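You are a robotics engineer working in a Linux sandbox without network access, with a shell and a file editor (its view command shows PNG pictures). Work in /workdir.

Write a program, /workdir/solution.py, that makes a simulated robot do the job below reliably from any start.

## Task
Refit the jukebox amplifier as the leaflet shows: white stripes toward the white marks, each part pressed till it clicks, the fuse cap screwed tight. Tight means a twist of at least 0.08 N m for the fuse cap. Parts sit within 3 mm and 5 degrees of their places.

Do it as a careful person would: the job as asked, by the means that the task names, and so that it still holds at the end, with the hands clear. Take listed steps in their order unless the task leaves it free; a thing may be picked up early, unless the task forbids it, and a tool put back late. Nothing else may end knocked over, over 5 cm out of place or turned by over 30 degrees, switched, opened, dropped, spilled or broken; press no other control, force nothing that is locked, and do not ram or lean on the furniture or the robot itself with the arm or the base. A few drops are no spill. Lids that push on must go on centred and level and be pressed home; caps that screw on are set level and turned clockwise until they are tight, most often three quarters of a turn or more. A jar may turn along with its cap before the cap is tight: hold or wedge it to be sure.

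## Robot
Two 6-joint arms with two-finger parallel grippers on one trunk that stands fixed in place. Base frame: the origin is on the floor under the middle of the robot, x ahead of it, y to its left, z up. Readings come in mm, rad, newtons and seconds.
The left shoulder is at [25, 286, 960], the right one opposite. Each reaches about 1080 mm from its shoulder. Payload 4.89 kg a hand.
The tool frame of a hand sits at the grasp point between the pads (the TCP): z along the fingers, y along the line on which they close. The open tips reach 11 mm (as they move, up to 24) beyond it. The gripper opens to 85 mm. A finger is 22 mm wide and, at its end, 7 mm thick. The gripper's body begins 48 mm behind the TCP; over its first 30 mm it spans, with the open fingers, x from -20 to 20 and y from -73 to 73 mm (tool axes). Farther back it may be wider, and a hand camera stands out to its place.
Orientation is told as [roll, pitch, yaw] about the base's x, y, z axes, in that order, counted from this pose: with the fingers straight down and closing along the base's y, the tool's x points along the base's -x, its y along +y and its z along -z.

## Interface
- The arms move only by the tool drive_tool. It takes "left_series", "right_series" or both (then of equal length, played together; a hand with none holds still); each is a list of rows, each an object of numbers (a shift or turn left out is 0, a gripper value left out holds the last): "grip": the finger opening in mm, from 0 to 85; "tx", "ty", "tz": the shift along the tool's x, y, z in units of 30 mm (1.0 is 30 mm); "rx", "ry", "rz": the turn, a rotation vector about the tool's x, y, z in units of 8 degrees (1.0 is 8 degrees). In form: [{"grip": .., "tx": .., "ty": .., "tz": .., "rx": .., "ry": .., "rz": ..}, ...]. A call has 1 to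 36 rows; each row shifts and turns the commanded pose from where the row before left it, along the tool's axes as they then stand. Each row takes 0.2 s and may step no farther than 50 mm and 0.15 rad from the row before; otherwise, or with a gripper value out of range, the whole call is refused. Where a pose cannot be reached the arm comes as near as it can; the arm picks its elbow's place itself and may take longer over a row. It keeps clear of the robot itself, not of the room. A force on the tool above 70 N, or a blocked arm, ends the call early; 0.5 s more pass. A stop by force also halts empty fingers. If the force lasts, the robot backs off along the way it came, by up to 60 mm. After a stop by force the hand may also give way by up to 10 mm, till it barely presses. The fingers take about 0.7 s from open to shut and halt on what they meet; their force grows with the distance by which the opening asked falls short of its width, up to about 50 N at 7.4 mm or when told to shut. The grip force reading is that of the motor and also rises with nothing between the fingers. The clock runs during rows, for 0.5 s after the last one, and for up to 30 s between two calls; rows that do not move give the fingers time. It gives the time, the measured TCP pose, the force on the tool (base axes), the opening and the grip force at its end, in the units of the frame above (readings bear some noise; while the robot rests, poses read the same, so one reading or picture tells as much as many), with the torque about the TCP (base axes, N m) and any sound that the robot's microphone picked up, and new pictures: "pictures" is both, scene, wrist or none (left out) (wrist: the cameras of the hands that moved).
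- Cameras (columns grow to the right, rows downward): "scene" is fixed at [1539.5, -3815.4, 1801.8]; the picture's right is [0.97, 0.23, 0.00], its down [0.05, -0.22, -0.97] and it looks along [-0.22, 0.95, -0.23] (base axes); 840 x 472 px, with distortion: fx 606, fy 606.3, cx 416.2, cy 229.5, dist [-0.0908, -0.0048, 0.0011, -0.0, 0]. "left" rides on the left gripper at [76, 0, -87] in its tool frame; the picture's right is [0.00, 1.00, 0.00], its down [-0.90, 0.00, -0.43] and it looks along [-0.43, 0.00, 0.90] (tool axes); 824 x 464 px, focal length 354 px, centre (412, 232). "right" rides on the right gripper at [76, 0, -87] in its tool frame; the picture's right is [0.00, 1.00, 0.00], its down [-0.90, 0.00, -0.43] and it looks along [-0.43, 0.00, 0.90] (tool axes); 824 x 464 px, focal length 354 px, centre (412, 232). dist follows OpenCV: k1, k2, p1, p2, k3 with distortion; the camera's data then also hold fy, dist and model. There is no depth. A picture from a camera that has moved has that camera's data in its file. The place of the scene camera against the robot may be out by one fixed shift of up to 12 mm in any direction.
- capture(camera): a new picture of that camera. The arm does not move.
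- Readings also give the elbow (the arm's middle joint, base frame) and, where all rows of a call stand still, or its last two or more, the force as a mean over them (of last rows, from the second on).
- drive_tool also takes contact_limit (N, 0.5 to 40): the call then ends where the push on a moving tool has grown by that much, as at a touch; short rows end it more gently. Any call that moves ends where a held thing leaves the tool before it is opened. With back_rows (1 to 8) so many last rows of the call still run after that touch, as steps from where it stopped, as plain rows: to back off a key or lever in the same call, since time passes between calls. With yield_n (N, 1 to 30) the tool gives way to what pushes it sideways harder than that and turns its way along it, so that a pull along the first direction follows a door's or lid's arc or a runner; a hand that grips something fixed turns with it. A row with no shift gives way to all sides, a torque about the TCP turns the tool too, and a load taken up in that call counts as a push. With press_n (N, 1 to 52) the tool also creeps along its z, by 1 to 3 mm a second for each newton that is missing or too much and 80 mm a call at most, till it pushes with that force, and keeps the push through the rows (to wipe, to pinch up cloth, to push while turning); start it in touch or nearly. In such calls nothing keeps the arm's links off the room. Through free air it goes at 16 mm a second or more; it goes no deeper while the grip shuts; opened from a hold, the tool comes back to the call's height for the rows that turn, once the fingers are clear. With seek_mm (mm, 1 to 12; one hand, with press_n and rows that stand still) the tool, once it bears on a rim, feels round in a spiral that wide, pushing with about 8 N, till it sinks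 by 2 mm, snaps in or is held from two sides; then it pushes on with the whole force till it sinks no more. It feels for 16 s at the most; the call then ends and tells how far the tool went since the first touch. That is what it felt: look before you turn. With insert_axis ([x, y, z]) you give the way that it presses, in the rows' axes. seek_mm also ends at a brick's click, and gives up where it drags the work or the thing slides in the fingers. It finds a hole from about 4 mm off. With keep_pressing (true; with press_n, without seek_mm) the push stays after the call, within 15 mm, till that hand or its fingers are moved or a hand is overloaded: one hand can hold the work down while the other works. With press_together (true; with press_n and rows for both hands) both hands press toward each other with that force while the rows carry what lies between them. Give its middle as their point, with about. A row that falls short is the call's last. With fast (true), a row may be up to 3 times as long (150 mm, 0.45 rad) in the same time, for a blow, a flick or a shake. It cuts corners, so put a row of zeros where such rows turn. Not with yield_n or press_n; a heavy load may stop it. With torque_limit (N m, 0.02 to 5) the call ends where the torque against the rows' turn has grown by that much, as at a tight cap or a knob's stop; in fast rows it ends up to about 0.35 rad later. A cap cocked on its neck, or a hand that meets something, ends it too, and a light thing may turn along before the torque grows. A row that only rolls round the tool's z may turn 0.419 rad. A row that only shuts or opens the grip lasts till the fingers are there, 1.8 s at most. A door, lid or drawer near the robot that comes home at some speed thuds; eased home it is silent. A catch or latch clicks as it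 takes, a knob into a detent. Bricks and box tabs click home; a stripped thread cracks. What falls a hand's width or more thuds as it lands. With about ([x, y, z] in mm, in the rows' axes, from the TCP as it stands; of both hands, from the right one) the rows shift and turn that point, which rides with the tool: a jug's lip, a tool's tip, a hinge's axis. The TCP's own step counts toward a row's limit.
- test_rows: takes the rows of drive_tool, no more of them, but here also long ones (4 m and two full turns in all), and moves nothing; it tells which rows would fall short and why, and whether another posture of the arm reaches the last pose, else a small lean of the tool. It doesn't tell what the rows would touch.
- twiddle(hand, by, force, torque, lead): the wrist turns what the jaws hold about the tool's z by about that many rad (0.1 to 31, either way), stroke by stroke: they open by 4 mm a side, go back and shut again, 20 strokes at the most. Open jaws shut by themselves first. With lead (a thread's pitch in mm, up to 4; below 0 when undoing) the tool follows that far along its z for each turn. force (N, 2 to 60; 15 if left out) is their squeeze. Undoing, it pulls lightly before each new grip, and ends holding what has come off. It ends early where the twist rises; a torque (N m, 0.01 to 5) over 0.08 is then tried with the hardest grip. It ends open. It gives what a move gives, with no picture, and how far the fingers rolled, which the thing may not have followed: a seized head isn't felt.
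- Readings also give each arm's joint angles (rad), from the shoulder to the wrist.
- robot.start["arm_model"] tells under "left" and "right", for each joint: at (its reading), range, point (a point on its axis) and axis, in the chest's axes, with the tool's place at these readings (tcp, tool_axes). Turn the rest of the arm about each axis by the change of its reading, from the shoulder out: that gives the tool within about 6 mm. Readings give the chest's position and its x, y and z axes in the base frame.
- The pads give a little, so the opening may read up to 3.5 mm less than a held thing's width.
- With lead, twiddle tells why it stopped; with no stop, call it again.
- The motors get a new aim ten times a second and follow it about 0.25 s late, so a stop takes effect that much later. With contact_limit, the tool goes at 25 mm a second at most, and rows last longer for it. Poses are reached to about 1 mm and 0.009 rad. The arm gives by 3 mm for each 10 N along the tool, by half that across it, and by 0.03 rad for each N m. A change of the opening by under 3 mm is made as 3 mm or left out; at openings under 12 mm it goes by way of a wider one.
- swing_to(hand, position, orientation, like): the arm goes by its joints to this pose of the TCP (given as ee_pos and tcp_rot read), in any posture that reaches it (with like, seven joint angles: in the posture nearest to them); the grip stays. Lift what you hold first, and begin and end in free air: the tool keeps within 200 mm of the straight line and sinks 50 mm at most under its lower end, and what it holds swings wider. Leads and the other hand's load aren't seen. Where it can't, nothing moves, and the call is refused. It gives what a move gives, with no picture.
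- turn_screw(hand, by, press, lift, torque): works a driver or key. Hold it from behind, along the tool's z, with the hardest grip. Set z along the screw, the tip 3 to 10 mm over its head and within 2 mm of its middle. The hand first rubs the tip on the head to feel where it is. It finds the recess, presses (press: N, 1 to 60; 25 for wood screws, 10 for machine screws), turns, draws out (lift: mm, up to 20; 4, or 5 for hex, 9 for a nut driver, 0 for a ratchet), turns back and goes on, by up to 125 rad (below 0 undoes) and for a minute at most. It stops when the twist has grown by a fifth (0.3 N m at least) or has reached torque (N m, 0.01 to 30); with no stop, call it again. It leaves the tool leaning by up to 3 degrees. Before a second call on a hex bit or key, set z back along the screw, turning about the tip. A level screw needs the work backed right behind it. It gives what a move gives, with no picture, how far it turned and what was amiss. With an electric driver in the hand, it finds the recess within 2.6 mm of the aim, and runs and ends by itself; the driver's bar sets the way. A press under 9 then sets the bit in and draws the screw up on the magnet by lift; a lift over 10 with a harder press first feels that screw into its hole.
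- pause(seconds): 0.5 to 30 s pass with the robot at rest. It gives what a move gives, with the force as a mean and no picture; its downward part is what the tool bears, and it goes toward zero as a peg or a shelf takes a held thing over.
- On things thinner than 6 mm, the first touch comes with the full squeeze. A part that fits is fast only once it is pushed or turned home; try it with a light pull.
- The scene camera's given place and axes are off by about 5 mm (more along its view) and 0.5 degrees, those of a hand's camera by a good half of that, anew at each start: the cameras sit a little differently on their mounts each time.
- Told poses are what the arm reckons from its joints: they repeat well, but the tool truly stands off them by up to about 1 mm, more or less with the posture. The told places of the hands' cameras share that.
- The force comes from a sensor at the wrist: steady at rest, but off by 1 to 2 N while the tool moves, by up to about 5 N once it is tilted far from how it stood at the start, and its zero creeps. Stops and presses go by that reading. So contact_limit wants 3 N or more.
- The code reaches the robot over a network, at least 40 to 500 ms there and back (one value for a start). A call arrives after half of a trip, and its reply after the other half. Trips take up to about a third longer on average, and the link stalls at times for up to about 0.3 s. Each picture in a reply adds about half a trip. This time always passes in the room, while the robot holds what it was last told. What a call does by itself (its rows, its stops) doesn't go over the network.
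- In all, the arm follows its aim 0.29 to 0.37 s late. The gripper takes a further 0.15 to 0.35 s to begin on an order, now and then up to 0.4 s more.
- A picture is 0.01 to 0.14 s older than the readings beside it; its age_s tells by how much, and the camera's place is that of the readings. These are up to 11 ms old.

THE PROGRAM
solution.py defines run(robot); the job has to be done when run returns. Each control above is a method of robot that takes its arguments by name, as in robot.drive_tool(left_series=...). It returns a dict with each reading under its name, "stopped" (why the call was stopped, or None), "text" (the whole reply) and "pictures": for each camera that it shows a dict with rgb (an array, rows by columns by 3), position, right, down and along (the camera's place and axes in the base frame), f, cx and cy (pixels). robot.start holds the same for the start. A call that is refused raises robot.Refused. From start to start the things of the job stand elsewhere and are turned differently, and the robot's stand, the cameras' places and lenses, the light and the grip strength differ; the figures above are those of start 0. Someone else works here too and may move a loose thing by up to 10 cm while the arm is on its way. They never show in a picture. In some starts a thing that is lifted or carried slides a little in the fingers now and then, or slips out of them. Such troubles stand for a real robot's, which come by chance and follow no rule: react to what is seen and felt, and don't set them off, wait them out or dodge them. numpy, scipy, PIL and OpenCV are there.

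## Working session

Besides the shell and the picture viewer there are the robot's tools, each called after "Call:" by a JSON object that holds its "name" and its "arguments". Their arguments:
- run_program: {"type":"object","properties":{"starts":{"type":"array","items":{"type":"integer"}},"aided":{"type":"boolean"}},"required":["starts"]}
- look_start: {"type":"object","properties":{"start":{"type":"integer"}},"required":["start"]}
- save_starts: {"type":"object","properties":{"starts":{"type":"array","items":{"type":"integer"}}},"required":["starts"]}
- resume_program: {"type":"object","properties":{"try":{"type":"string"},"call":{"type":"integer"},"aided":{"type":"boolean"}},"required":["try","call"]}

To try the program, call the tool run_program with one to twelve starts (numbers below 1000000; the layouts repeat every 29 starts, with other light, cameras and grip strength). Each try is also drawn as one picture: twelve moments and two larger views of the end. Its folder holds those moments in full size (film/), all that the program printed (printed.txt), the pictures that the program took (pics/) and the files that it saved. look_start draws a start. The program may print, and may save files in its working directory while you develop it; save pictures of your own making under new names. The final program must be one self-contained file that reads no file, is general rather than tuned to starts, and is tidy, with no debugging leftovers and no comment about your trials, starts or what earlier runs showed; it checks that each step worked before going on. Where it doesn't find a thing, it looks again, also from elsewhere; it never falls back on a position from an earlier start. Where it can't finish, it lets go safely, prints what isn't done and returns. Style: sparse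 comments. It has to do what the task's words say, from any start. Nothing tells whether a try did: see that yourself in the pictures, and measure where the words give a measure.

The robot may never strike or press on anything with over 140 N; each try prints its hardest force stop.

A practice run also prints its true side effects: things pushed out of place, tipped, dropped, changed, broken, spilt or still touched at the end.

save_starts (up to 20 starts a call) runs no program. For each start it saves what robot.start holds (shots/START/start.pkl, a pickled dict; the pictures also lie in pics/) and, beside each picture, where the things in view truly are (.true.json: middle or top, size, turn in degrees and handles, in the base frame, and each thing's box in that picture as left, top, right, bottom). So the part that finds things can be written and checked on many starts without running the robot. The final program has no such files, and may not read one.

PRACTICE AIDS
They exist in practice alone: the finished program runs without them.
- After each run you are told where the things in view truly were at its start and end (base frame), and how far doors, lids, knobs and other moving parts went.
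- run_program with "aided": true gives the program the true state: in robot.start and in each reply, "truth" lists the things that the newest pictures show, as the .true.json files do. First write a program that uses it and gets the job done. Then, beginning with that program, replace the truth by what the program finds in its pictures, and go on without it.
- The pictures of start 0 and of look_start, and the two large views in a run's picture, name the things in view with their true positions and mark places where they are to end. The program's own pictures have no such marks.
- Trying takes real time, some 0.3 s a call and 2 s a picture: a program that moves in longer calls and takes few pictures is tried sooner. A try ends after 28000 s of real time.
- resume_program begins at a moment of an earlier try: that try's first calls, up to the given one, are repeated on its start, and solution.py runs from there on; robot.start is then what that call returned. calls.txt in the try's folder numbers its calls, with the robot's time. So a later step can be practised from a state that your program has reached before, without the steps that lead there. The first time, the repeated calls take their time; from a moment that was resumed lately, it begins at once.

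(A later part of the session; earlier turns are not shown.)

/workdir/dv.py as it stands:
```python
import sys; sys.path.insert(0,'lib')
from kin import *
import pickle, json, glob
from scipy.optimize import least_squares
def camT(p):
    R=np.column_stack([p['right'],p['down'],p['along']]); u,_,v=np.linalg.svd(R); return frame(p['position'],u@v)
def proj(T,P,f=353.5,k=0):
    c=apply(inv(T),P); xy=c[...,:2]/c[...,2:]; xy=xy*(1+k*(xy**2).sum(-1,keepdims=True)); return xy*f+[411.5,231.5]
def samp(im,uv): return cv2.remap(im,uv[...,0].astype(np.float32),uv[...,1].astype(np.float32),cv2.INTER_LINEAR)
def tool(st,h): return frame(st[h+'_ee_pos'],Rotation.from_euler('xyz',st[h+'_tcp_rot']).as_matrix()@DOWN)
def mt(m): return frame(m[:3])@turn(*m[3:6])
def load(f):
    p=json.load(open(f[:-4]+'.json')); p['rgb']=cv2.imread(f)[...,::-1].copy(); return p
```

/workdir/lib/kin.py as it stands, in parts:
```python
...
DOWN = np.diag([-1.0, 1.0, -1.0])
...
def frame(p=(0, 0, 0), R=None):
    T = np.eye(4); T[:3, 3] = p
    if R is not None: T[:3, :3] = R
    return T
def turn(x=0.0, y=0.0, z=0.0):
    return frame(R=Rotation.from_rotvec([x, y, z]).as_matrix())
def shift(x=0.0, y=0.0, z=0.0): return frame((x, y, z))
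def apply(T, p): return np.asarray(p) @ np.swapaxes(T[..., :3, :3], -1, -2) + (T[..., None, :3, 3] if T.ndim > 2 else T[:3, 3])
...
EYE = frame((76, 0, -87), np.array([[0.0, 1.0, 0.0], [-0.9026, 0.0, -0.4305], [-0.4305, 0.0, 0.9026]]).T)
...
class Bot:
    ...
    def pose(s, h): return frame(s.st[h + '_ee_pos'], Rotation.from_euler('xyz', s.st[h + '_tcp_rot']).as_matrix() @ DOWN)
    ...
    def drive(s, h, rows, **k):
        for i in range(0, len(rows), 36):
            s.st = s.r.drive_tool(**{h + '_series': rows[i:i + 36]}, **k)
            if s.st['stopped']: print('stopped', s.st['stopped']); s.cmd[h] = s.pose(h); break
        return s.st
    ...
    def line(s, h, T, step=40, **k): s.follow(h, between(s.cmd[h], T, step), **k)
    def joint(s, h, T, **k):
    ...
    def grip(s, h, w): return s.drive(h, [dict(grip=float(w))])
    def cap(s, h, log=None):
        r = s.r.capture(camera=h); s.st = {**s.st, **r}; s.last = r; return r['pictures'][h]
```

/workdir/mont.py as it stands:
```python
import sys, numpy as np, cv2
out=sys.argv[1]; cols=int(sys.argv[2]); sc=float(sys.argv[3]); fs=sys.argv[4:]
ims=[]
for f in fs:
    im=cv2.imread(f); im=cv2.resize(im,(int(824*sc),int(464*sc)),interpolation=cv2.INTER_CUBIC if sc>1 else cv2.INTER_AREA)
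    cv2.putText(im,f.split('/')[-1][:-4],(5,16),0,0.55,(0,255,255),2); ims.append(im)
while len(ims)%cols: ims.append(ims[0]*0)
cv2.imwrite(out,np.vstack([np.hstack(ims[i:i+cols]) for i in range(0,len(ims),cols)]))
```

View /workdir/view/m.png

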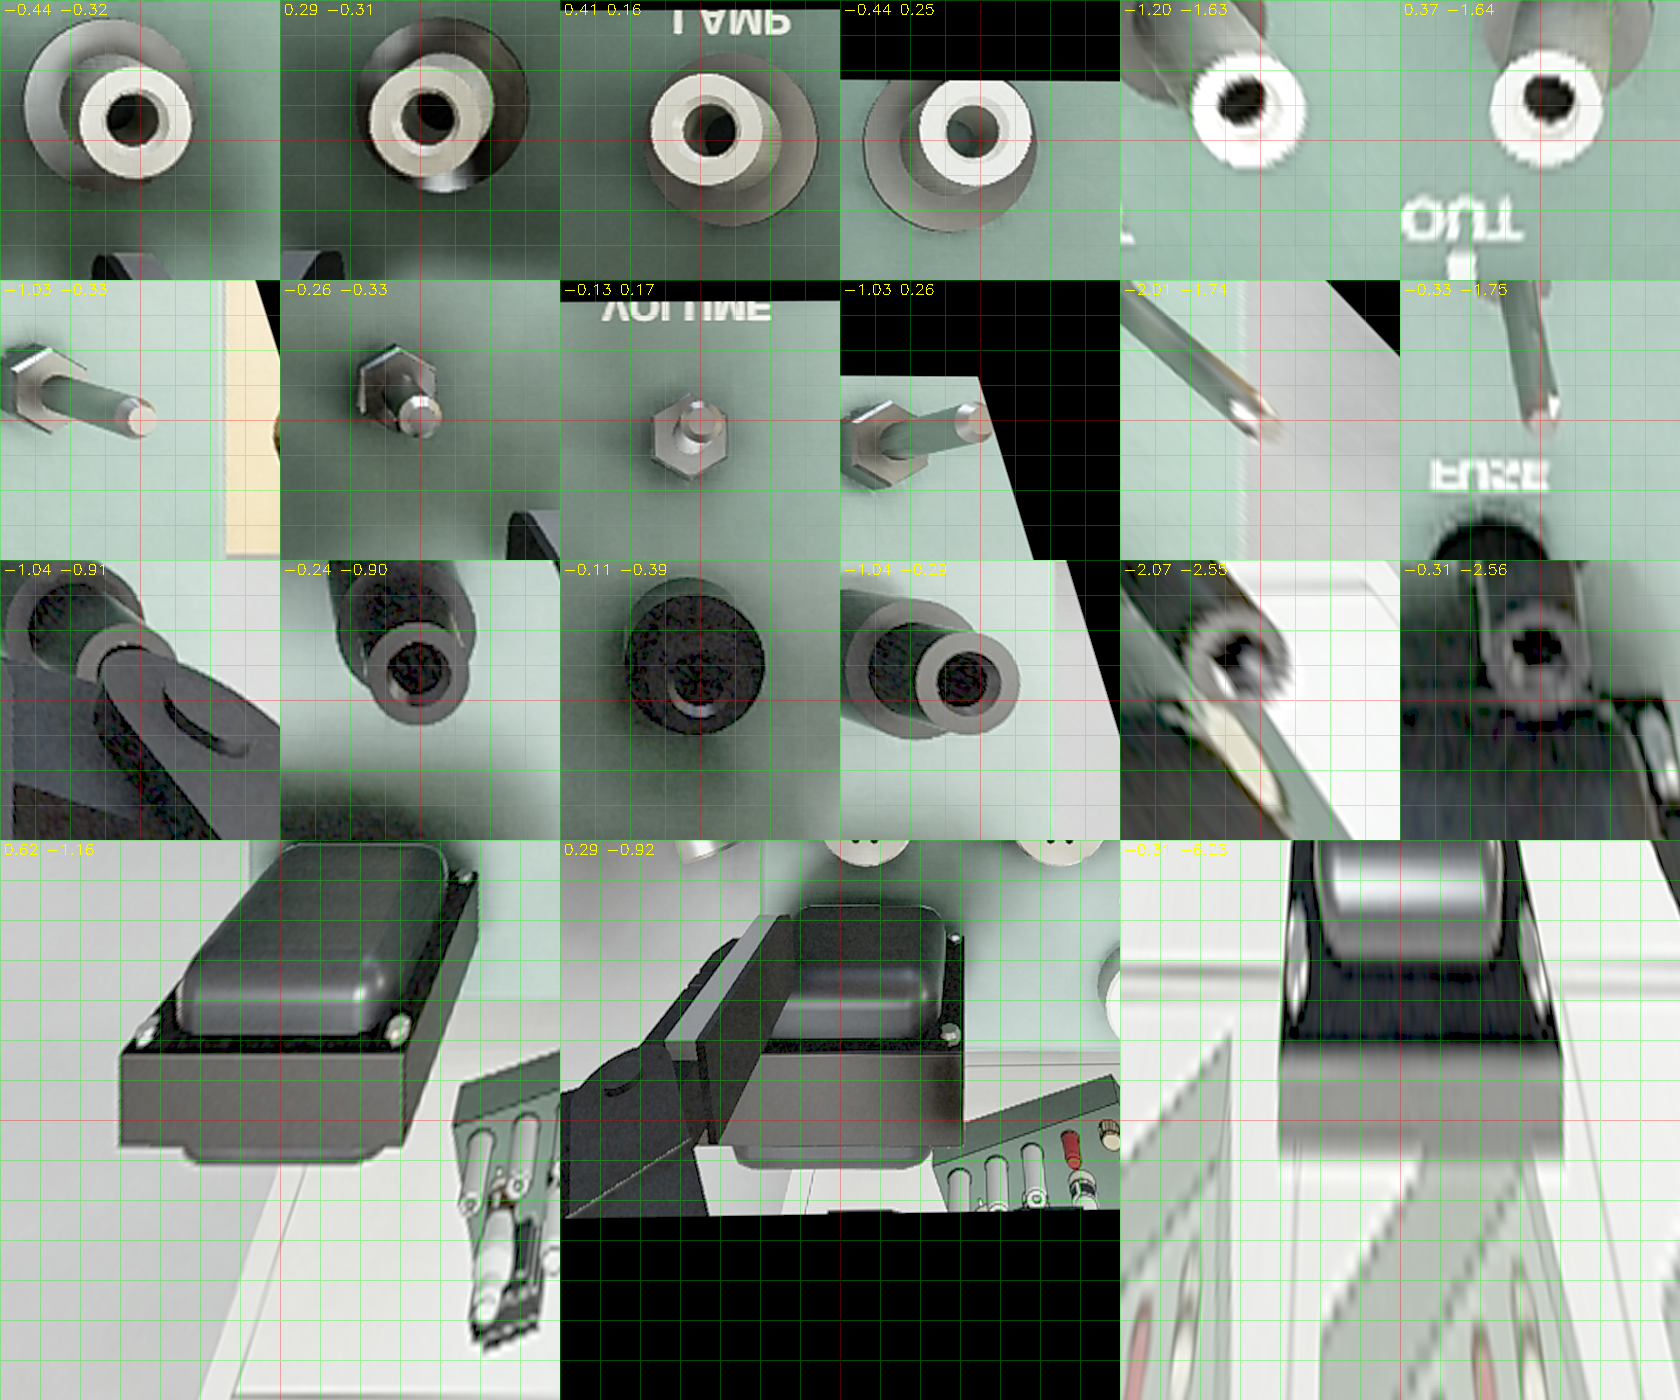

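```bash
cd /workdir
cat > lib/exp.py <<'E'
def rz(a): return turn(z=np.radians(a))
def down(p, yaw): return shift(*p) @ rz(yaw) @ frame(R=DOWN)
def tip(w): return 11 - 43.4 + np.sqrt(57.15 ** 2 - (w / 2 - 5.3) ** 2)
C = shift(752, 80, 730) @ rz(-45.06) @ shift(-.45, -.2)
def brief(b, h, tag=''):
    s = b.st; skip = ('_joint', 'elbow', 'chest', 'joints allow', 'clock', 'right_' if h == 'left' else 'left_')
    print(tag, s['clock'], ' | '.join(l for l in s['text'].split('\n') if not any(k in l[:22] for k in skip)))
def truth(b, h, name):
    b.cap(h); print('  T', [(t['centre'], t['yaw'], t['tilt'], t['foot_top_z']) for t in b.st['truth'] if t['name'] == name])
def press(b, h, **k):
    b.drive(h, k.pop('rows', [{}] * 5), **k); brief(b, h, 'press %s' % k); b.cmd[h] = b.pose(h)
def rise(b, h, z=900):
    T = b.cmd[h].copy(); T[2, 3] = z; b.line(h, T)
def over(b, h, T, z=900):
    U = T.copy(); U[2, 3] = z; b.joint(h, U); b.line(h, T)
E
cat lib/kin.py lib/exp.py > solution.py; sed -i 's/; print(h, .err., \*s.err(h), s.st\[.clock.\])//' solution.py; cat >> solution.py <<'E'
def run(robot):
    b = Bot(robot); h = 'right'
    b.joint('left', down((420, 520, 1080), 0))
    b.grip(h, 25); over(b, h, down((793, -194, 754 + tip(6)), 45)); b.grip(h, 0); brief(b, h, 'fuse'); rise(b, h); truth(b, h, 'cartridge fuse')
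    p = apply(C, [112, -6, 74 + 20 + tip(6) + 3]); over(b, h, down(p, 45)); truth(b, h, 'cartridge fuse')
    press(b, h, press_n=15, seek_mm=3); print(b.st.keys()); truth(b, h, 'cartridge fuse')
    b.grip(h, 25); rise(b, h, 850); truth(b, h, 'cartridge fuse'); rise(b, h)
    b.grip(h, 50); over(b, h, down((590, -101, 735 + tip(30)), 0)); b.grip(h, 0); brief(b, h, 'knob'); rise(b, h); truth(b, h, 'volume knob')
    p = apply(C, [115, -64, 72 - 5 + 10 + tip(30) + 3]); over(b, h, down(p, 45)); truth(b, h, 'volume knob')
    press(b, h, press_n=35, seek_mm=3); truth(b, h, 'volume knob')
    b.grip(h, 45); rise(b, h, 850); truth(b, h, 'volume knob'); rise(b, h)
    over(b, h, down((453, 27, 738 + tip(25)), 0)); b.grip(h, 0); brief(b, h, 'cap'); rise(b, h); truth(b, h, 'fuse cap')
    p = apply(C, [112, -6, 90 + 8 + tip(25)]); over(b, h, down(p, 45)); truth(b, h, 'fuse cap')
    press(b, h, press_n=8, seek_mm=3); truth(b, h, 'fuse cap')
E
```

```text
(no output)
```

Call:
{"name": "run_program", "arguments": {"starts": [0], "aided": true}}

```text
start 0: the program ran to its end; ended at 76 s after 41 calls; force stops 0; side effects: amp fuse cap is still touched; picture: runs/008_start0/film.png
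truly, at the start (base frame, mm): amplifier chassis middle [752.0, 80.0, 787.0], turned -45.0 degrees; cartridge fuse middle [793.0, -194.0, 750.0], turned -45.0 degrees; small valve middle [834.0, -319.0, 740.0], turned 178.0 degrees; valve shield middle [416.0, 179.0, 744.0], turned -18.0 degrees; small valve middle [763.0, -262.0, 740.0], turned 83.0 degrees; valve shield middle [611.0, 220.0, 744.0], turned 115.0 degrees; small valve middle [930.0, -291.0, 740.0], turned -65.0 degrees; valve shield middle [578.0, -3.0, 744.0], turned -72.0 degrees; capacitor middle [896.0, -371.0, 747.0], turned 72.0 degrees; tall valve middle [682.0, -141.0, 750.0], turned 121.0 degrees; output valve middle [1004.0, -118.0, 746.0], turned -57.0 degrees; output valve middle [651.0, -48.0, 746.0], turned -17.0 degrees; fuse cap middle [453.0, 27.0, 742.0], turned 22.0 degrees; pilot bulb middle [739.0, -211.0, 735.0], turned -77.0 degrees; lamp cover middle [555.0, 79.0, 741.0], turned -46.0 degrees; volume knob middle [590.0, -101.0, 740.0], turned -2.0 degrees
truly, at the end (base frame, mm): amplifier chassis middle [752.0, 80.0, 787.0], turned -45.0 degrees; cartridge fuse middle [827.0, -3.0, 800.0], turned -43.0 degrees; small valve middle [834.0, -319.0, 740.0], turned 178.0 degrees; valve shield middle [416.0, 179.0, 744.0], turned -18.0 degrees; small valve middle [763.0, -262.0, 740.0], turned 83.0 degrees; valve shield middle [611.0, 220.0, 744.0], turned 115.0 degrees; valve shield middle [578.0, -3.0, 744.0], turned -72.0 degrees; capacitor middle [896.0, -371.0, 747.0], turned 72.0 degrees; tall valve middle [682.0, -141.0, 750.0], turned 121.0 degrees; output valve middle [1004.0, -118.0, 746.0], turned -57.0 degrees; output valve middle [651.0, -48.0, 746.0], turned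 -17.0 degrees; fuse cap middle [827.0, -4.0, 813.0], turned 69.0 degrees; pilot bulb middle [739.0, -211.0, 735.0], turned -77.0 degrees; lamp cover middle [555.0, 79.0, 741.0], turned -46.0 degrees; volume knob middle [788.0, -47.0, 798.0], turned 43.0 degrees; valve block middle [875.0, -190.0, 739.0], turned -45.0 degrees
ee_pos', 'right_tcp_rot', 'right_force', 'right_mean force', 'right_torque', 'right_width', 'right_grasp_force', 'right_joint angles', 'right_elbow', "right joints allow a turn about the tool's z of", 'the right tool went since the first touch', 'chest position', 'chest axes', 'stopped in row 5 (right hand)', 'truth', 'pictures'])
  T [([827.0, -3.0, 800.0], -43.0, 2, [784.0, 816.0])]
  T [([827.0, -3.0, 800.0], -43.0, 0, [784.0, 816.0])]
knob 39.6 right_ee_pos: [590.0, -100.8, 758.4] | right_tcp_rot: [-0.001, 0.0, 0.0] | right_force: [-0.1, -0.5, 0.1] | right_mean force: [0.04, -0.6, -0.03] | right_torque: [0.08, -0.02, 0.0] | right_width: 30.0 | right_grasp_force: 50.1
  T [([591.0, -101.0, 881.0], -2.0, 0, [871.0, 891.0])]
  T [([788.0, -46.0, 815.0], 43.0, 0, [805.0, 825.0])]
stopped stopped in row 5 (right hand): it sank and bears again, or is held from two sides; the commanded pose is now the measured one
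press {'press_n': 35, 'seek_mm': 3} 49.0 right_ee_pos: [787.6, -46.8, 816.6] | right_tcp_rot: [-0.001, 0.0, 0.784] | right_force: [0.2, -0.5, 1.8] | right_mean force: [-1.69, -1.76, 7.34] | right_torque: [0.05, 0.04, 0.01] | right_width: 30.0 | right_grasp_force: 50.3 | the right tool went since the first touch: [-0.3, -0.5, -11.5] | heard: snap | stopped in row 5 (right hand): it sank and bears again, or is held from two sides; the commanded pose is now the measured one
  T [([788.0, -47.0, 798.0], 43.0, 0, [788.0, 808.0])]
  T [([788.0, -47.0, 798.0], 43.0, 0, [788.0, 808.0])]
cap 60.8 right_ee_pos: [453.1, 27.1, 761.5] | right_tcp_rot: [0.0, 0.002, 0.002] | right_force: [0.2, -0.4, 0.1] | right_mean force: [0.14, -0.54, 0.08] | right_torque: [0.05, 0.03, 0.02] | right_width: 24.4 | right_grasp_force: 49.9
  T [([453.0, 27.0, 881.0], 22.0, 0, [868.0, 893.0])]
  T [([827.0, -3.0, 833.0], 66.0, 0, [820.0, 845.0])]
stopped stopped in row 5 (right hand): it sank and bears again, or is held from two sides; the commanded pose is now the measured one
press {'press_n': 8, 'seek_mm': 3} 75.3 right_ee_pos: [826.5, -3.7, 831.9] | right_tcp_rot: [-0.003, -0.007, 0.782] | right_force: [1.5, 1.5, 0.4] | right_mean force: [-0.36, -1.48, 6.46] | right_torque: [-0.07, 0.04, 0.0] | right_width: 24.0 | right_grasp_force: 49.8 | the right tool went since the first touch: [-0.1, 0.0, 0.0] | stopped in row 5 (right hand): it sank and bears again, or is held from two sides; the commanded pose is now the measured one
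  T [([827.0, -4.0, 813.0], 68.0, 0, [801.0, 826.0])]
```

```bash
cd /workdir; r=$(ls -d runs/* | tail -1); head -c 2500 $r/printed.txt; python3 mont.py view/m.png 3 0.75 $(ls $r/pics/*.png | tail -n +4)
```

```text
fuse 10.9 right_ee_pos: [793.3, -194.2, 778.4] | right_tcp_rot: [0.0, 0.002, 0.789] | right_force: [-0.3, -0.8, -0.1] | right_mean force: [-0.09, -0.48, -0.46] | right_torque: [0.1, -0.08, 0.02] | right_width: 6.4 | right_grasp_force: 48.4
  T [([792.0, -195.0, 872.0], -45.0, 0, [856.0, 888.0])]
  T [([826.0, -4.0, 823.0], -45.0, 0, [807.0, 839.0])]
stopped stopped in row 5 (right hand): it sank and bears again, or is held from two sides; the commanded pose is now the measured one
press {'press_n': 15, 'seek_mm': 3} 26.3 right_ee_pos: [827.5, -1.7, 828.1] | right_tcp_rot: [-0.012, 0.014, 0.785] | right_force: [-0.4, -1.3, 0.6] | right_mean force: [-0.56, -0.98, 6.53] | right_torque: [0.02, -0.03, 0.0] | right_width: 6.4 | right_grasp_force: 48.5 | the right tool went since the first touch: [1.1, 1.7, -0.2] | stopped in row 5 (right hand): it sank and bears again, or is held from two sides; the commanded pose is now the measured one
dict_keys(['stopped', 'text', 'clock', 'left_ee_pos', 'left_tcp_rot', 'left_force', 'left_mean force', 'left_torque', 'left_width', 'left_grasp_force', 'left_joint angles', 'left_elbow', 'right_ee_pos', 'right_tcp_rot', 'right_force', 'right_mean force', 'right_torque', 'right_width', 'right_grasp_force', 'right_joint angles', 'right_elbow', "right joints allow a turn about the tool's z of", 'the right tool went since the first touch', 'chest position', 'chest axes', 'stopped in row 5 (right hand)', 'truth', 'pictures'])
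  T [([827.0, -3.0, 800.0], -43.0, 2, [784.0, 816.0])]
  T [([827.0, -3.0, 800.0], -43.0, 0, [784.0, 816.0])]
knob 39.6 right_ee_pos: [590.0, -100.8, 758.4] | right_tcp_rot: [-0.001, 0.0, 0.0] | right_force: [-0.1, -0.5, 0.1] | right_mean force: [0.04, -0.6, -0.03] | right_torque: [0.08, -0.02, 0.0] | right_width: 30.0 | right_grasp_force: 50.1
  T [([591.0, -101.0, 881.0], -2.0, 0, [871.0, 891.0])]
  T [([788.0, -46.0, 815.0], 43.0, 0, [805.0, 825.0])]
stopped stopped in row 5 (right hand): it sank and bears again, or is held from two sides; the commanded pose is now the measured one
press {'press_n': 35, 'seek_mm': 3} 49.0 right_ee_pos: [787.6, -46.8, 816.6] | right_tcp_rot: [-0.001, 0.0, 0.784] | right_force: [0.2, -0.5, 1.8] | right_mean force: [-1.69, -1.76, 7.34] | right_torque: [0.05, 0.04, 0.01] | right_width: 30.0 | right_grasp_force: 50.3 | the right tool went since the first touch: [-0.3, -0.5, -11.5] | heard: snap | stopped in row 5 (right hand): it sank and bears again, or is held from two sides; th
```

View /workdir/view/m.png

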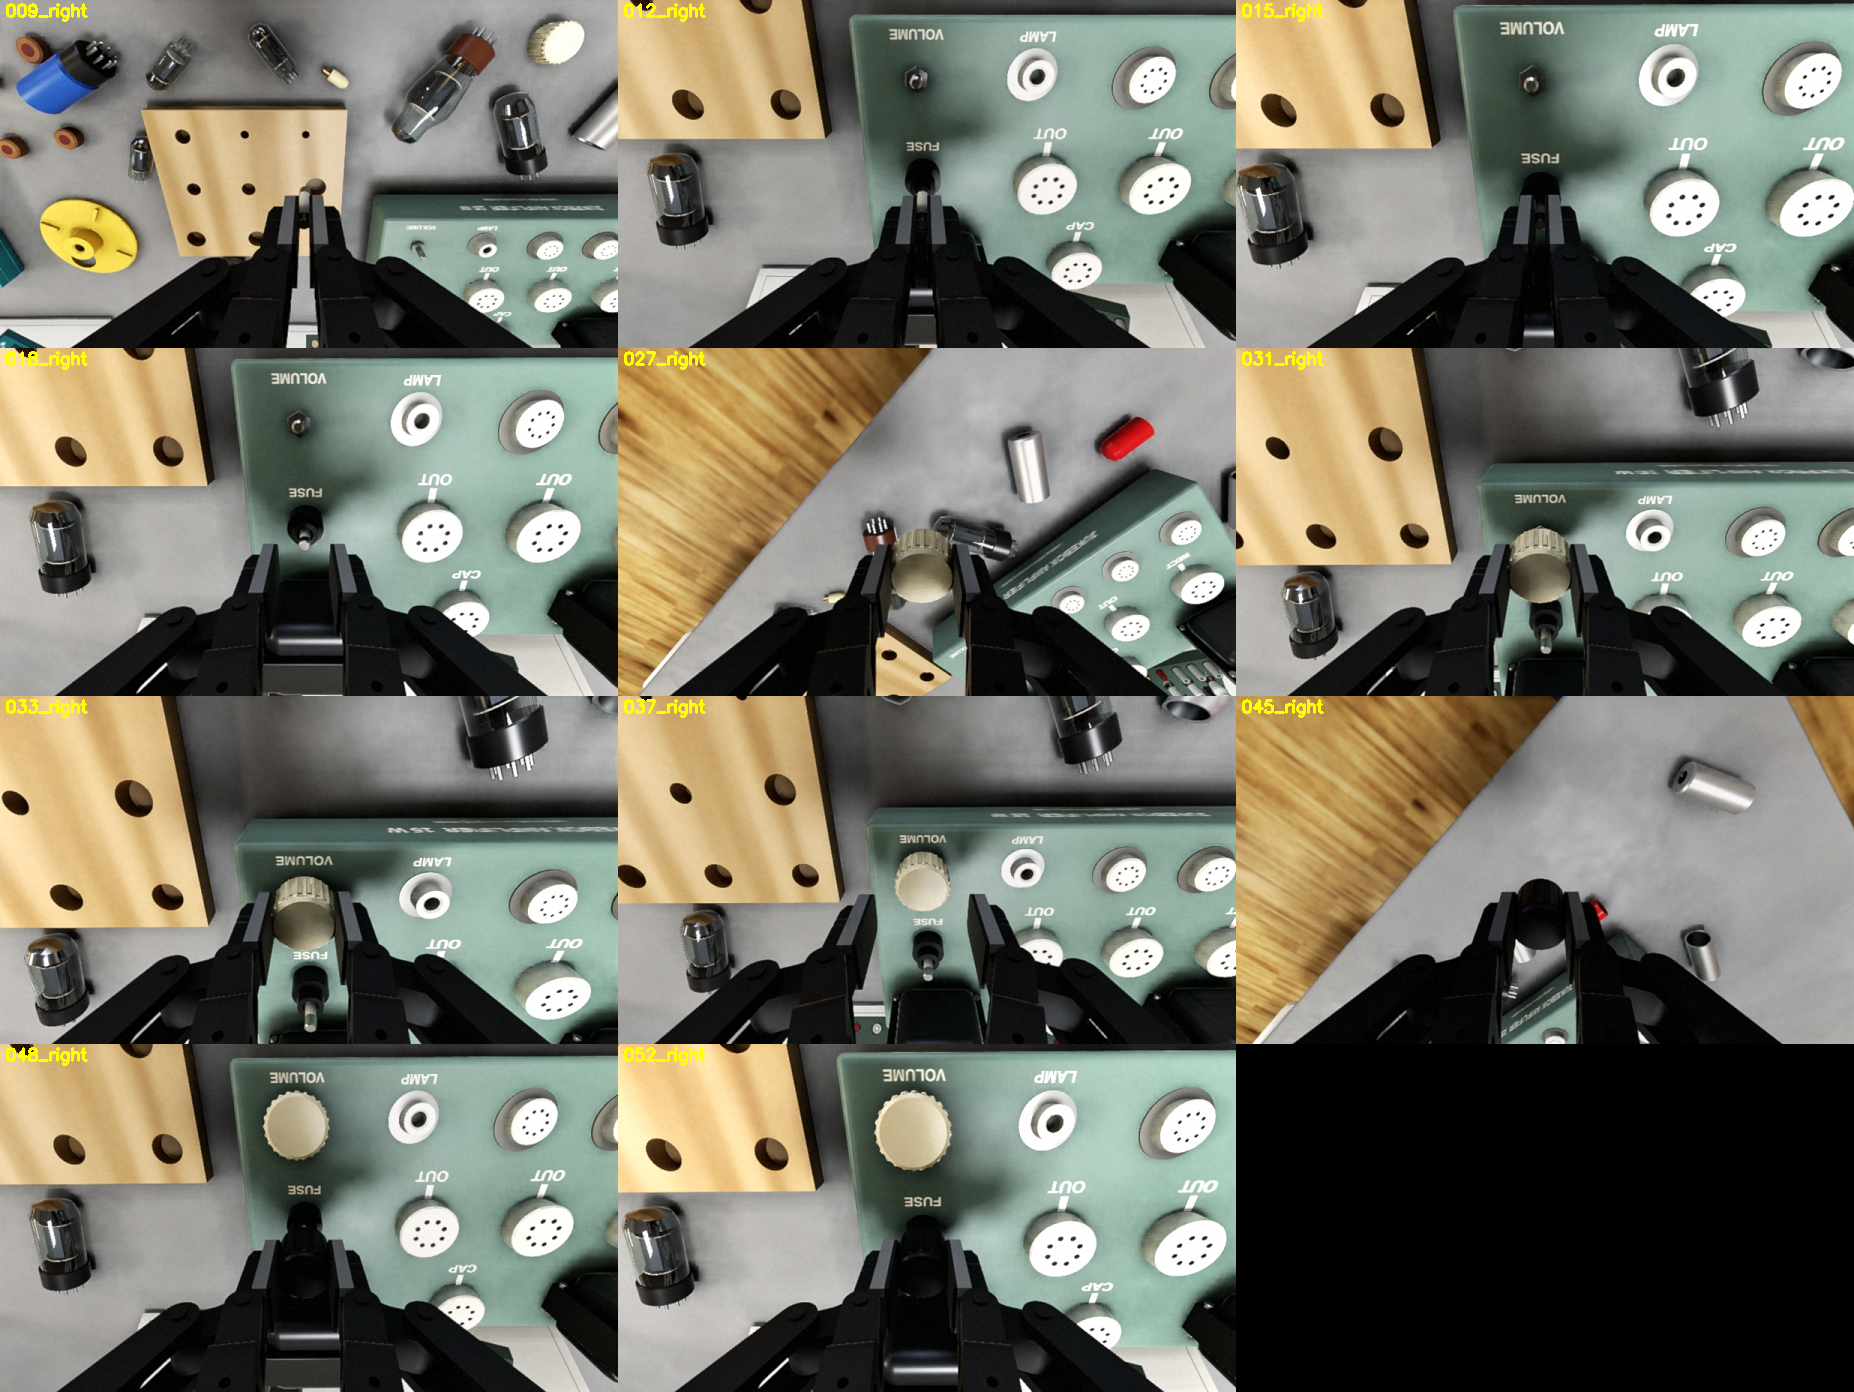

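```bash
cd /workdir; sed -i 's/; print(h, .err., \*s.err(h), s.st\[.clock.\])//' lib/kin.py; sed -n 8,16p runs/008_start0/calls.txt; cat lib/kin.py lib/exp.py > solution.py; cat >> solution.py <<'E'
def run(robot):
    b = Bot(robot); h = 'right'
    b.grip(h, 0); b.line(h, down(apply(C, [112, -6, 90 + tip(0)]), 45))
    press(b, h, press_n=30, rows=[{}] * 15); rise(b, h, 870); truth(b, h, 'cartridge fuse'); rise(b, h)
    b.grip(h, 45); over(b, h, down((453, 27, 740 + tip(25)), 0)); b.grip(h, 0); brief(b, h, 'cap'); rise(b, h); truth(b, h, 'fuse cap')
    p = apply(C, [112, -6, 90 + 10 + tip(25)]); over(b, h, down(p, 20))
    press(b, h, press_n=6, rows=[{}] * 10); truth(b, h, 'fuse cap')
    for k in range(5):
        for i in range(2):
            press(b, h, press_n=6, torque_limit=.15, rows=[dict(rz=1.0)] * 5); 
            print('  T', [(t['centre'], t['yaw'], t['tilt'], t['foot_top_z']) for t in b.st['truth'] if t['name'] == 'fuse cap'])
        truth(b, h, 'fuse cap')
        b.grip(h, 34); b.drive(h, [dict(rz=-1.0)] * 10); b.grip(h, 0); brief(b, h, 'regrip')
E
```

```text
8 14.9 s drive_tool
9 16.4 s drive_tool
10 16.6 s capture
11 26.3 s drive_tool
12 26.5 s capture
13 28.2 s drive_tool
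14 29.4 s drive_tool
15 29.6 s capture
16 31.1 s drive_tool
```

Call:
{"name": "resume_program", "arguments": {"try": "008_start0", "call": 14, "aided": true}}

```text
start 0: the program ran to its end; ended at 113 s after 46 calls; force stops 0; side effects: amp fuse cap is still touched; picture: runs/009_start0/film.png
truly, at the start (base frame, mm): amplifier chassis middle [752.0, 80.0, 787.0], turned -45.0 degrees; cartridge fuse middle [793.0, -194.0, 750.0], turned -45.0 degrees; small valve middle [834.0, -319.0, 740.0], turned 178.0 degrees; valve shield middle [416.0, 179.0, 744.0], turned -18.0 degrees; small valve middle [763.0, -262.0, 740.0], turned 83.0 degrees; valve shield middle [611.0, 220.0, 744.0], turned 115.0 degrees; small valve middle [930.0, -291.0, 740.0], turned -65.0 degrees; valve shield middle [578.0, -3.0, 744.0], turned -72.0 degrees; capacitor middle [896.0, -371.0, 747.0], turned 72.0 degrees; tall valve middle [682.0, -141.0, 750.0], turned 121.0 degrees; output valve middle [1004.0, -118.0, 746.0], turned -57.0 degrees; output valve middle [651.0, -48.0, 746.0], turned -17.0 degrees; fuse cap middle [453.0, 27.0, 742.0], turned 22.0 degrees; pilot bulb middle [739.0, -211.0, 735.0], turned -77.0 degrees; lamp cover middle [555.0, 79.0, 741.0], turned -46.0 degrees; volume knob middle [590.0, -101.0, 740.0], turned -2.0 degrees
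truly, at the end (base frame, mm): amplifier chassis middle [752.0, 80.0, 787.0], turned -45.0 degrees; cartridge fuse middle [827.0, -3.0, 800.0], turned -43.0 degrees; small valve middle [834.0, -319.0, 740.0], turned 178.0 degrees; valve shield middle [416.0, 179.0, 744.0], turned -18.0 degrees; small valve middle [763.0, -262.0, 740.0], turned 83.0 degrees; valve shield middle [611.0, 220.0, 744.0], turned 115.0 degrees; valve shield middle [578.0, -3.0, 744.0], turned -72.0 degrees; capacitor middle [896.0, -371.0, 747.0], turned 72.0 degrees; tall valve middle [682.0, -141.0, 750.0], turned 121.0 degrees; output valve middle [1004.0, -118.0, 746.0], turned -57.0 degrees; output valve middle [651.0, -48.0, 746.0], turned -17.0 degrees; fuse cap middle [827.0, -3.0, 812.0], turned 66.0 degrees; pilot bulb middle [739.0, -211.0, 735.0], turned -77.0 degrees; lamp cover middle [555.0, 79.0, 741.0], turned -46.0 degrees; volume knob middle [590.0, -101.0, 740.0], turned -2.0 degrees; valve block middle [875.0, -190.0, 739.0], turned -45.0 degrees
ght_width: 24.8 | right_grasp_force: 49.9 | stopped in row 3 (right hand): the torque grew by the amount asked; the commanded pose is now the measured one
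  T [([827.0, -3.0, 812.0], -144.0, 0, [800.0, 825.0])]
  T [([827.0, -3.0, 812.0], -143.0, 0, [800.0, 825.0])]
regrip 91.0 right_ee_pos: [826.6, -3.2, 817.1] | right_tcp_rot: [0.0, -0.005, 1.264] | right_force: [6.6, -0.1, 1.0] | right_mean force: [3.84, -0.56, 0.27] | right_torque: [0.02, 0.01, 0.0] | right_width: 24.4 | right_grasp_force: 50.2
press {'press_n': 6, 'torque_limit': 0.15} 93.2 right_ee_pos: [826.7, -3.3, 816.9] | right_tcp_rot: [0.002, -0.005, 0.565] | right_force: [5.5, -1.1, 5.4] | right_torque: [0.09, 0.04, -0.01] | right_width: 24.4 | right_grasp_force: 49.8
  T [([827.0, -3.0, 812.0], 177.0, 0, [800.0, 825.0])]
stopped stopped in row 5 (right hand): the torque grew by the amount asked; the commanded pose is now the measured one
press {'press_n': 6, 'torque_limit': 0.15} 95.2 right_ee_pos: [826.1, -3.3, 816.9] | right_tcp_rot: [0.005, -0.009, -0.063] | right_force: [0.3, -0.7, 1.6] | right_torque: [0.03, -0.05, 0.0] | right_width: 24.4 | right_grasp_force: 50.2 | stopped in row 5 (right hand): the torque grew by the amount asked; the commanded pose is now the measured one
  T [([827.0, -3.0, 812.0], 144.0, 0, [800.0, 825.0])]
  T [([827.0, -4.0, 812.0], 144.0, 0, [799.0, 825.0])]
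regrip 101.9 right_ee_pos: [826.7, -3.2, 817.3] | right_tcp_rot: [-0.001, -0.005, 1.339] | right_force: [1.3, -0.4, 0.7] | right_mean force: [0.56, -0.52, 0.02] | right_torque: [0.05, -0.01, 0.0] | right_width: 24.4 | right_grasp_force: 49.9
press {'press_n': 6, 'torque_limit': 0.15} 103.8 right_ee_pos: [826.7, -3.2, 817.1] | right_tcp_rot: [-0.002, -0.009, 0.648] | right_force: [0.6, -0.6, 6.2] | right_torque: [0.03, 0.07, 0.01] | right_width: 24.4 | right_grasp_force: 49.8
  T [([827.0, -3.0, 812.0], 105.0, 0, [799.0, 824.0])]
press {'press_n': 6, 'torque_limit': 0.15} 105.8 right_ee_pos: [826.8, -3.3, 817.0] | right_tcp_rot: [0.002, -0.009, -0.052] | right_force: [0.3, -1.5, 5.9] | right_torque: [0.08, 0.05, 0.02] | right_width: 24.4 | right_grasp_force: 49.8
  T [([827.0, -4.0, 812.0], 66.0, 0, [799.0, 824.0])]
  T [([827.0, -3.0, 812.0], 66.0, 0, [799.0, 824.0])]
regrip 113.1 right_ee_pos: [826.6, -3.5, 814.1] | right_tcp_rot: [0.0, -0.005, 1.34] | right_force: [-1.0, -0.7, -0.4] | right_mean force: [-0.85, -0.81, -0.43] | right_torque: [0.12, -0.11, -0.01] | right_width: 24.4 | right_grasp_force: 49.6
```

```bash
cd /workdir; r=$(ls -d runs/* | tail -1); sed 's/right_//g; s/the commanded pose is now the measured one//g' $r/printed.txt | cut -c1-420
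```

```text
press {'press_n': 30} 37.1 ee_pos: [827.1, -3.0, 838.6] | tcp_rot: [-0.007, -0.01, 0.786] | force: [-5.2, -2.7, 29.7] | mean force: [-4.32, -2.18, 24.72] | torque: [-0.07, -0.02, 0.03] | width: 0.0 | grasp_force: 39.9
  T [([827.0, -3.0, 800.0], -43.0, 0, [784.0, 816.0])]
cap 49.2 ee_pos: [451.1, 27.2, 753.8] | tcp_rot: [-0.005, 0.011, 0.004] | force: [0.2, 0.9, 2.4] | mean force: [0.28, 0.63, 1.73] | torque: [0.11, 0.02, 0.03] | width: 24.0 | grasp_force: 49.7
  T [([455.0, 27.0, 877.0], 22.0, 0, [864.0, 889.0])]
press {'press_n': 6} 58.8 ee_pos: [825.0, -3.9, 823.8] | tcp_rot: [0.0, 0.011, 0.349] | force: [-5.6, -2.2, 7.3] | mean force: [-2.69, -1.39, 3.26] | torque: [-0.03, 0.0, -0.02] | width: 24.0 | grasp_force: 49.7
  T [([827.0, -4.0, 813.0], 42.0, 0, [801.0, 826.0])]
press {'press_n': 6, 'torque_limit': 0.15} 61.1 ee_pos: [824.7, -2.6, 823.9] | tcp_rot: [0.0, 0.008, -0.349] | force: [-1.6, 1.9, 5.8] | torque: [-0.03, 0.0, 0.04] | width: 24.0 | grasp_force: 50.0
  T [([827.0, -4.0, 813.0], 3.0, 0, [800.0, 825.0])]
press {'press_n': 6, 'torque_limit': 0.15} 63.3 ee_pos: [825.7, -1.6, 823.7] | tcp_rot: [-0.002, 0.004, -1.042] | force: [2.3, 5.0, 6.2] | torque: [0.15, -0.03, 0.01] | width: 24.0 | grasp_force: 49.5
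  T [([827.0, -4.0, 813.0], -36.0, 0, [800.0, 825.0])]
  T [([827.0, -4.0, 813.0], -36.0, 0, [800.0, 825.0])]
regrip 70.2 ee_pos: [825.4, -3.6, 820.3] | tcp_rot: [-0.004, 0.01, 0.347] | force: [1.0, -1.5, -0.4] | mean force: [0.9, -1.17, -0.54] | torque: [0.07, 0.12, 0.02] | width: 24.4 | grasp_force: 49.5
press {'press_n': 6, 'torque_limit': 0.15} 72.1 ee_pos: [825.6, -2.8, 820.3] | tcp_rot: [-0.002, 0.009, -0.348] | force: [-0.5, -1.1, 5.8] | torque: [0.02, -0.05, 0.02] | width: 24.4 | grasp_force: 50.2
  T [([827.0, -4.0, 813.0], -77.0, 0, [800.0, 825.0])]
press {'press_n': 6, 'torque_limit': 0.15} 74.0 ee_pos: [826.1, -2.3, 820.1] | tcp_rot: [-0.005, 0.003, -1.047] | force: [2.3, 2.4, 4.4] | torque: [0.01, -0.2, 0.02] | width: 24.4 | grasp_force: 49.9
  T [([827.0, -4.0, 812.0], -117.0, 0, [800.0, 825.0])]
  T [([827.0, -4.0, 812.0], -117.0, 0, [800.0, 825.0])]
regrip 81.0 ee_pos: [825.3, -3.9, 816.6] | tcp_rot: [-0.004, 0.01, 0.351] | force: [0.0, -1.5, 0.4] | mean force: [-0.08, -1.16, 0.06] | torque: [-0.04, -0.1, 0.01] | width: 24.8 | grasp_force: 49.9
stopped stopped in row 5 (right hand): the torque grew by the amount asked; 
press {'press_n': 6, 'torque_limit': 0.15} 82.7 ee_pos: [824.4, -3.0, 816.8] | tcp_rot: [0.002, 0.002, -0.07] | force: [-3.9, -2.6, 2.0] | torque: [0.11, -0.16, -0.04] | width: 24.8 | grasp_force: 49.7 | stopped in row 5 (right hand): the torque grew by the amount asked; 
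  T [([827.0, -4.0, 812.0], -140.0, 0, [800.0, 825.0])]
stopped stopped in row 3 (right hand): the torque grew by the amount asked; 
press {'press_n': 6, 'torque_limit': 0.15} 83.9 ee_pos: [823.8, -2.9, 817.1] | tcp_rot: [0.004, 0.002, -0.149] | force: [-0.2, -2.1, 2.5] | torque: [0.03, 0.14, -0.01] | width: 24.8 | grasp_force: 49.9 | stopped in row 3 (right hand): the torque grew by the amount asked; 
  T [([827.0, -3.0, 812.0], -144.0, 0, [800.0, 825.0])]
  T [([827.0, -3.0, 812.0], -143.0, 0, [800.0, 825.0])]
regrip 91.0 ee_pos: [826.6, -3.2, 817.1] | tcp_rot: [0.0, -0.005, 1.264] | force: [6.6, -0.1, 1.0] | mean force: [3.84, -0.56, 0.27] | torque: [0.02, 0.01, 0.0] | width: 24.4 | grasp_force: 50.2
press {'press_n': 6, 'torque_limit': 0.15} 93.2 ee_pos: [826.7, -3.3, 816.9] | tcp_rot: [0.002, -0.005, 0.565] | force: [5.5, -1.1, 5.4] | torque: [0.09, 0.04, -0.01] | width: 24.4 | grasp_force: 49.8
  T [([827.0, -3.0, 812.0], 177.0, 0, [800.0, 825.0])]
stopped stopped in row 5 (right hand): the torque grew by the amount asked; 
press {'press_n': 6, 'torque_limit': 0.15} 95.2 ee_pos: [826.1, -3.3, 816.9] | tcp_rot: [0.005, -0.009, -0.063] | force: [0.3, -0.7, 1.6] | torque: [0.03, -0.05, 0.0] | width: 24.4 | grasp_force: 50.2 | stopped in row 5 (right hand): the torque grew by the amount asked; 
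  T [([827.0, -3.0, 812.0], 144.0, 0, [800.0, 825.0])]
  T [([827.0, -4.0, 812.0], 144.0, 0, [799.0, 825.0])]
regrip 101.9 ee_pos: [826.7, -3.2, 817.3] | tcp_rot: [-0.001, -0.005, 1.339] | force: [1.3, -0.4, 0.7] | mean force: [0.56, -0.52, 0.02] | torque: [0.05, -0.01, 0.0] | width: 24.4 | grasp_force: 49.9
press {'press_n': 6, 'torque_limit': 0.15} 103.8 ee_pos: [826.7, -3.2, 817.1] | tcp_rot: [-0.002, -0.009, 0.648] | force: [0.6, -0.6, 6.2] | torque: [0.03, 0.07, 0.01] | width: 24.4 | grasp_force: 49.8
  T [([827.0, -3.0, 812.0], 105.0, 0, [799.0, 824.0])]
press {'press_n': 6, 'torque_limit': 0.15} 105.8 ee_pos: [826.8, -3.3, 817.0] | tcp_rot: [0.002, -0.009, -0.052] | force: [0.3, -1.5, 5.9] | torque: [0.08, 0.05, 0.02] | width: 24.4 | grasp_force: 49.8
  T [([827.0, -4.0, 812.0], 66.0, 0, [799.0, 824.0])]
  T [([827.0, -3.0, 812.0], 66.0, 0, [799.0, 824.0])]
regrip 113.1 ee_pos: [826.6, -3.5, 814.1] | tcp_rot: [0.0, -0.005, 1.34] | force: [-1.0, -0.7, -0.4] | mean force: [-0.85, -0.81, -0.43] | torque: [0.12, -0.11, -0.01] | width: 24.4 | grasp_force: 49.6
```

```bash
cd /workdir
cat lib/kin.py lib/exp.py > solution.py; cat >> solution.py <<'E'
def run(robot):
    b = Bot(robot); h = 'right'
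    for k in range(3):
        b.st = robot.twiddle(hand=h, by=12, force=20, torque=0.12, lead=1.5); brief(b, h, 'tw'); print(b.st['stopped']); truth(b, h, 'fuse cap')
    b.grip(h, 0); brief(b, h)
    for k in range(8):
        b.drive(h, [dict(rz=.25), {}, {}, {}]); print(b.st['right_torque'], b.st['right_tcp_rot'], b.st['right_force'], b.st.get('heard'))
    truth(b, h, 'fuse cap')
    for k in range(12):
        b.drive(h, [dict(rz=.5), {}, {}, {}]); print(b.st['right_torque'], b.st['right_tcp_rot'], b.st['right_force'], b.st.get('heard'))
    truth(b, h, 'fuse cap')
E
```

```text
(no output)
```

Call:
{"name": "resume_program", "arguments": {"try": "008_start0", "call": 40, "aided": true}}

```text
start 0: the program ran to its end; ended at 208 s after 29 calls; force stops 0; side effects: amp fuse cap is still touched; picture: runs/010_start0/film.png
truly, at the start (base frame, mm): amplifier chassis middle [752.0, 80.0, 787.0], turned -45.0 degrees; cartridge fuse middle [793.0, -194.0, 750.0], turned -45.0 degrees; small valve middle [834.0, -319.0, 740.0], turned 178.0 degrees; valve shield middle [416.0, 179.0, 744.0], turned -18.0 degrees; small valve middle [763.0, -262.0, 740.0], turned 83.0 degrees; valve shield middle [611.0, 220.0, 744.0], turned 115.0 degrees; small valve middle [930.0, -291.0, 740.0], turned -65.0 degrees; valve shield middle [578.0, -3.0, 744.0], turned -72.0 degrees; capacitor middle [896.0, -371.0, 747.0], turned 72.0 degrees; tall valve middle [682.0, -141.0, 750.0], turned 121.0 degrees; output valve middle [1004.0, -118.0, 746.0], turned -57.0 degrees; output valve middle [651.0, -48.0, 746.0], turned -17.0 degrees; fuse cap middle [453.0, 27.0, 742.0], turned 22.0 degrees; pilot bulb middle [739.0, -211.0, 735.0], turned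 -77.0 degrees; lamp cover middle [555.0, 79.0, 741.0], turned -46.0 degrees; volume knob middle [590.0, -101.0, 740.0], turned -2.0 degrees
truly, at the end (base frame, mm): amplifier chassis middle [752.0, 80.0, 787.0], turned -45.0 degrees; small valve middle [834.0, -319.0, 740.0], turned 178.0 degrees; valve shield middle [416.0, 179.0, 744.0], turned -18.0 degrees; valve shield middle [611.0, 220.0, 744.0], turned 115.0 degrees; small valve middle [930.0, -291.0, 740.0], turned -65.0 degrees; valve shield middle [578.0, -3.0, 744.0], turned -72.0 degrees; capacitor middle [896.0, -371.0, 747.0], turned 72.0 degrees; tall valve middle [682.0, -141.0, 750.0], turned 121.0 degrees; output valve middle [1004.0, -118.0, 746.0], turned -57.0 degrees; output valve middle [651.0, -48.0, 746.0], turned -17.0 degrees; fuse cap middle [827.0, -4.0, 809.0], turned 66.0 degrees; lamp cover middle [555.0, 79.0, 741.0], turned -46.0 degrees; volume knob middle [788.0, -47.0, 798.0], turned 43.0 degrees; valve block middle [875.0, -190.0, 739.0], turned -45.0 degrees; amplifier leaflet middle [960.0, 188.0, 863.0], turned -46.0 degrees; window wheel middle [1068.0, -283.0, 741.0], turned 15.0 degrees
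 | right_tcp_rot: [0.002, -0.011, -1.253] | right_force: [0.2, -0.1, -0.1] | right_mean force: [-0.03, -0.15, -0.32] | right_torque: [0.03, 0.02, -0.01] | right_width: 36.4 | right_grasp_force: 0.2 | fingers rolled: 5.812 | strokes: 4 | stopped: the twist at the wrist rose to the torque asked for
the twist at the wrist rose to the torque asked for
  T [([827.0, -4.0, 809.0], 72.0, 0, [796.0, 821.0])]
tw 169.8 right_ee_pos: [826.6, -3.6, 828.4] | right_tcp_rot: [0.0, -0.01, -1.288] | right_force: [-0.8, -0.8, -0.5] | right_mean force: [-0.85, -0.83, -0.48] | right_torque: [0.1, -0.1, 0.0] | right_width: 37.6 | right_grasp_force: 0.0 | fingers rolled: 0.0 | strokes: 2 | stopped: the twist at the wrist rose to the torque asked for
the twist at the wrist rose to the torque asked for
  T [([827.0, -4.0, 809.0], 70.0, 0, [796.0, 821.0])]
 171.8 right_ee_pos: [826.6, -3.6, 828.4] | right_tcp_rot: [0.0, -0.01, -1.288] | right_force: [-0.8, -0.9, -0.3] | right_mean force: [-0.85, -0.83, -0.34] | right_torque: [0.11, -0.11, -0.01] | right_width: 24.8 | right_grasp_force: 50.4
[0.02, -0.04, 0.14] [0.0, -0.01, -1.32] [-0.3, -0.2, -1.1] None
[0.0, -0.07, 0.15] [0.0, -0.01, -1.354] [-0.6, -0.1, -0.5] None
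[0.03, -0.07, 0.17] [0.0, -0.01, -1.389] [-0.6, -0.1, -0.2] None
[0.1, -0.07, 0.13] [0.002, -0.011, -1.424] [-0.3, -1.0, -0.3] None
[0.06, -0.06, 0.08] [0.002, -0.011, -1.459] [-0.4, -0.5, -0.2] None
[0.13, 0.02, 0.09] [0.003, -0.012, -1.496] [0.1, -0.9, 0.4] None
[0.09, -0.05, 0.08] [0.004, -0.011, -1.529] [0.1, -0.3, 0.4] None
[-0.05, -0.03, 0.28] [0.004, -0.011, -1.56] [-0.2, 0.5, -0.1] None
  T [([827.0, -4.0, 809.0], 66.0, 0, [796.0, 821.0])]
[-0.01, -0.05, 0.58] [0.002, -0.011, -1.621] [-0.2, 0.8, -0.4] None
[0.1, 0.15, 0.52] [0.0, -0.01, -1.689] [0.9, -0.7, -0.9] None
[0.06, 0.0, 0.51] [0.005, -0.007, -1.761] [0.2, -0.9, -0.3] None
[0.12, 0.12, 0.49] [0.005, -0.007, -1.832] [0.8, -0.4, -0.1] None
[-0.06, 0.01, 0.43] [0.003, -0.007, -1.902] [0.3, 0.1, 0.2] None
[0.05, 0.01, 0.36] [0.003, -0.009, -1.976] [0.2, -0.6, -0.6] None
[0.1, 0.13, 0.31] [0.002, -0.009, -2.051] [1.0, -0.4, 0.4] None
[0.03, -0.02, 0.24] [0.009, -0.007, -2.121] [0.0, -0.7, 0.6] None
[0.03, -0.02, 0.18] [0.009, -0.009, -2.19] [0.1, -0.5, 0.2] None
[0.07, -0.06, 0.17] [0.011, -0.009, -2.26] [-0.4, -0.6, 0.4] None
[-0.04, 0.14, 0.03] [0.004, -0.005, -2.332] [0.8, 0.2, 0.2] None
[-0.02, 0.03, 0.29] [0.003, -0.003, -2.396] [0.0, 0.0, 0.3] None
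  T [([827.0, -4.0, 809.0], 66.0, 0, [796.0, 821.0])]
```

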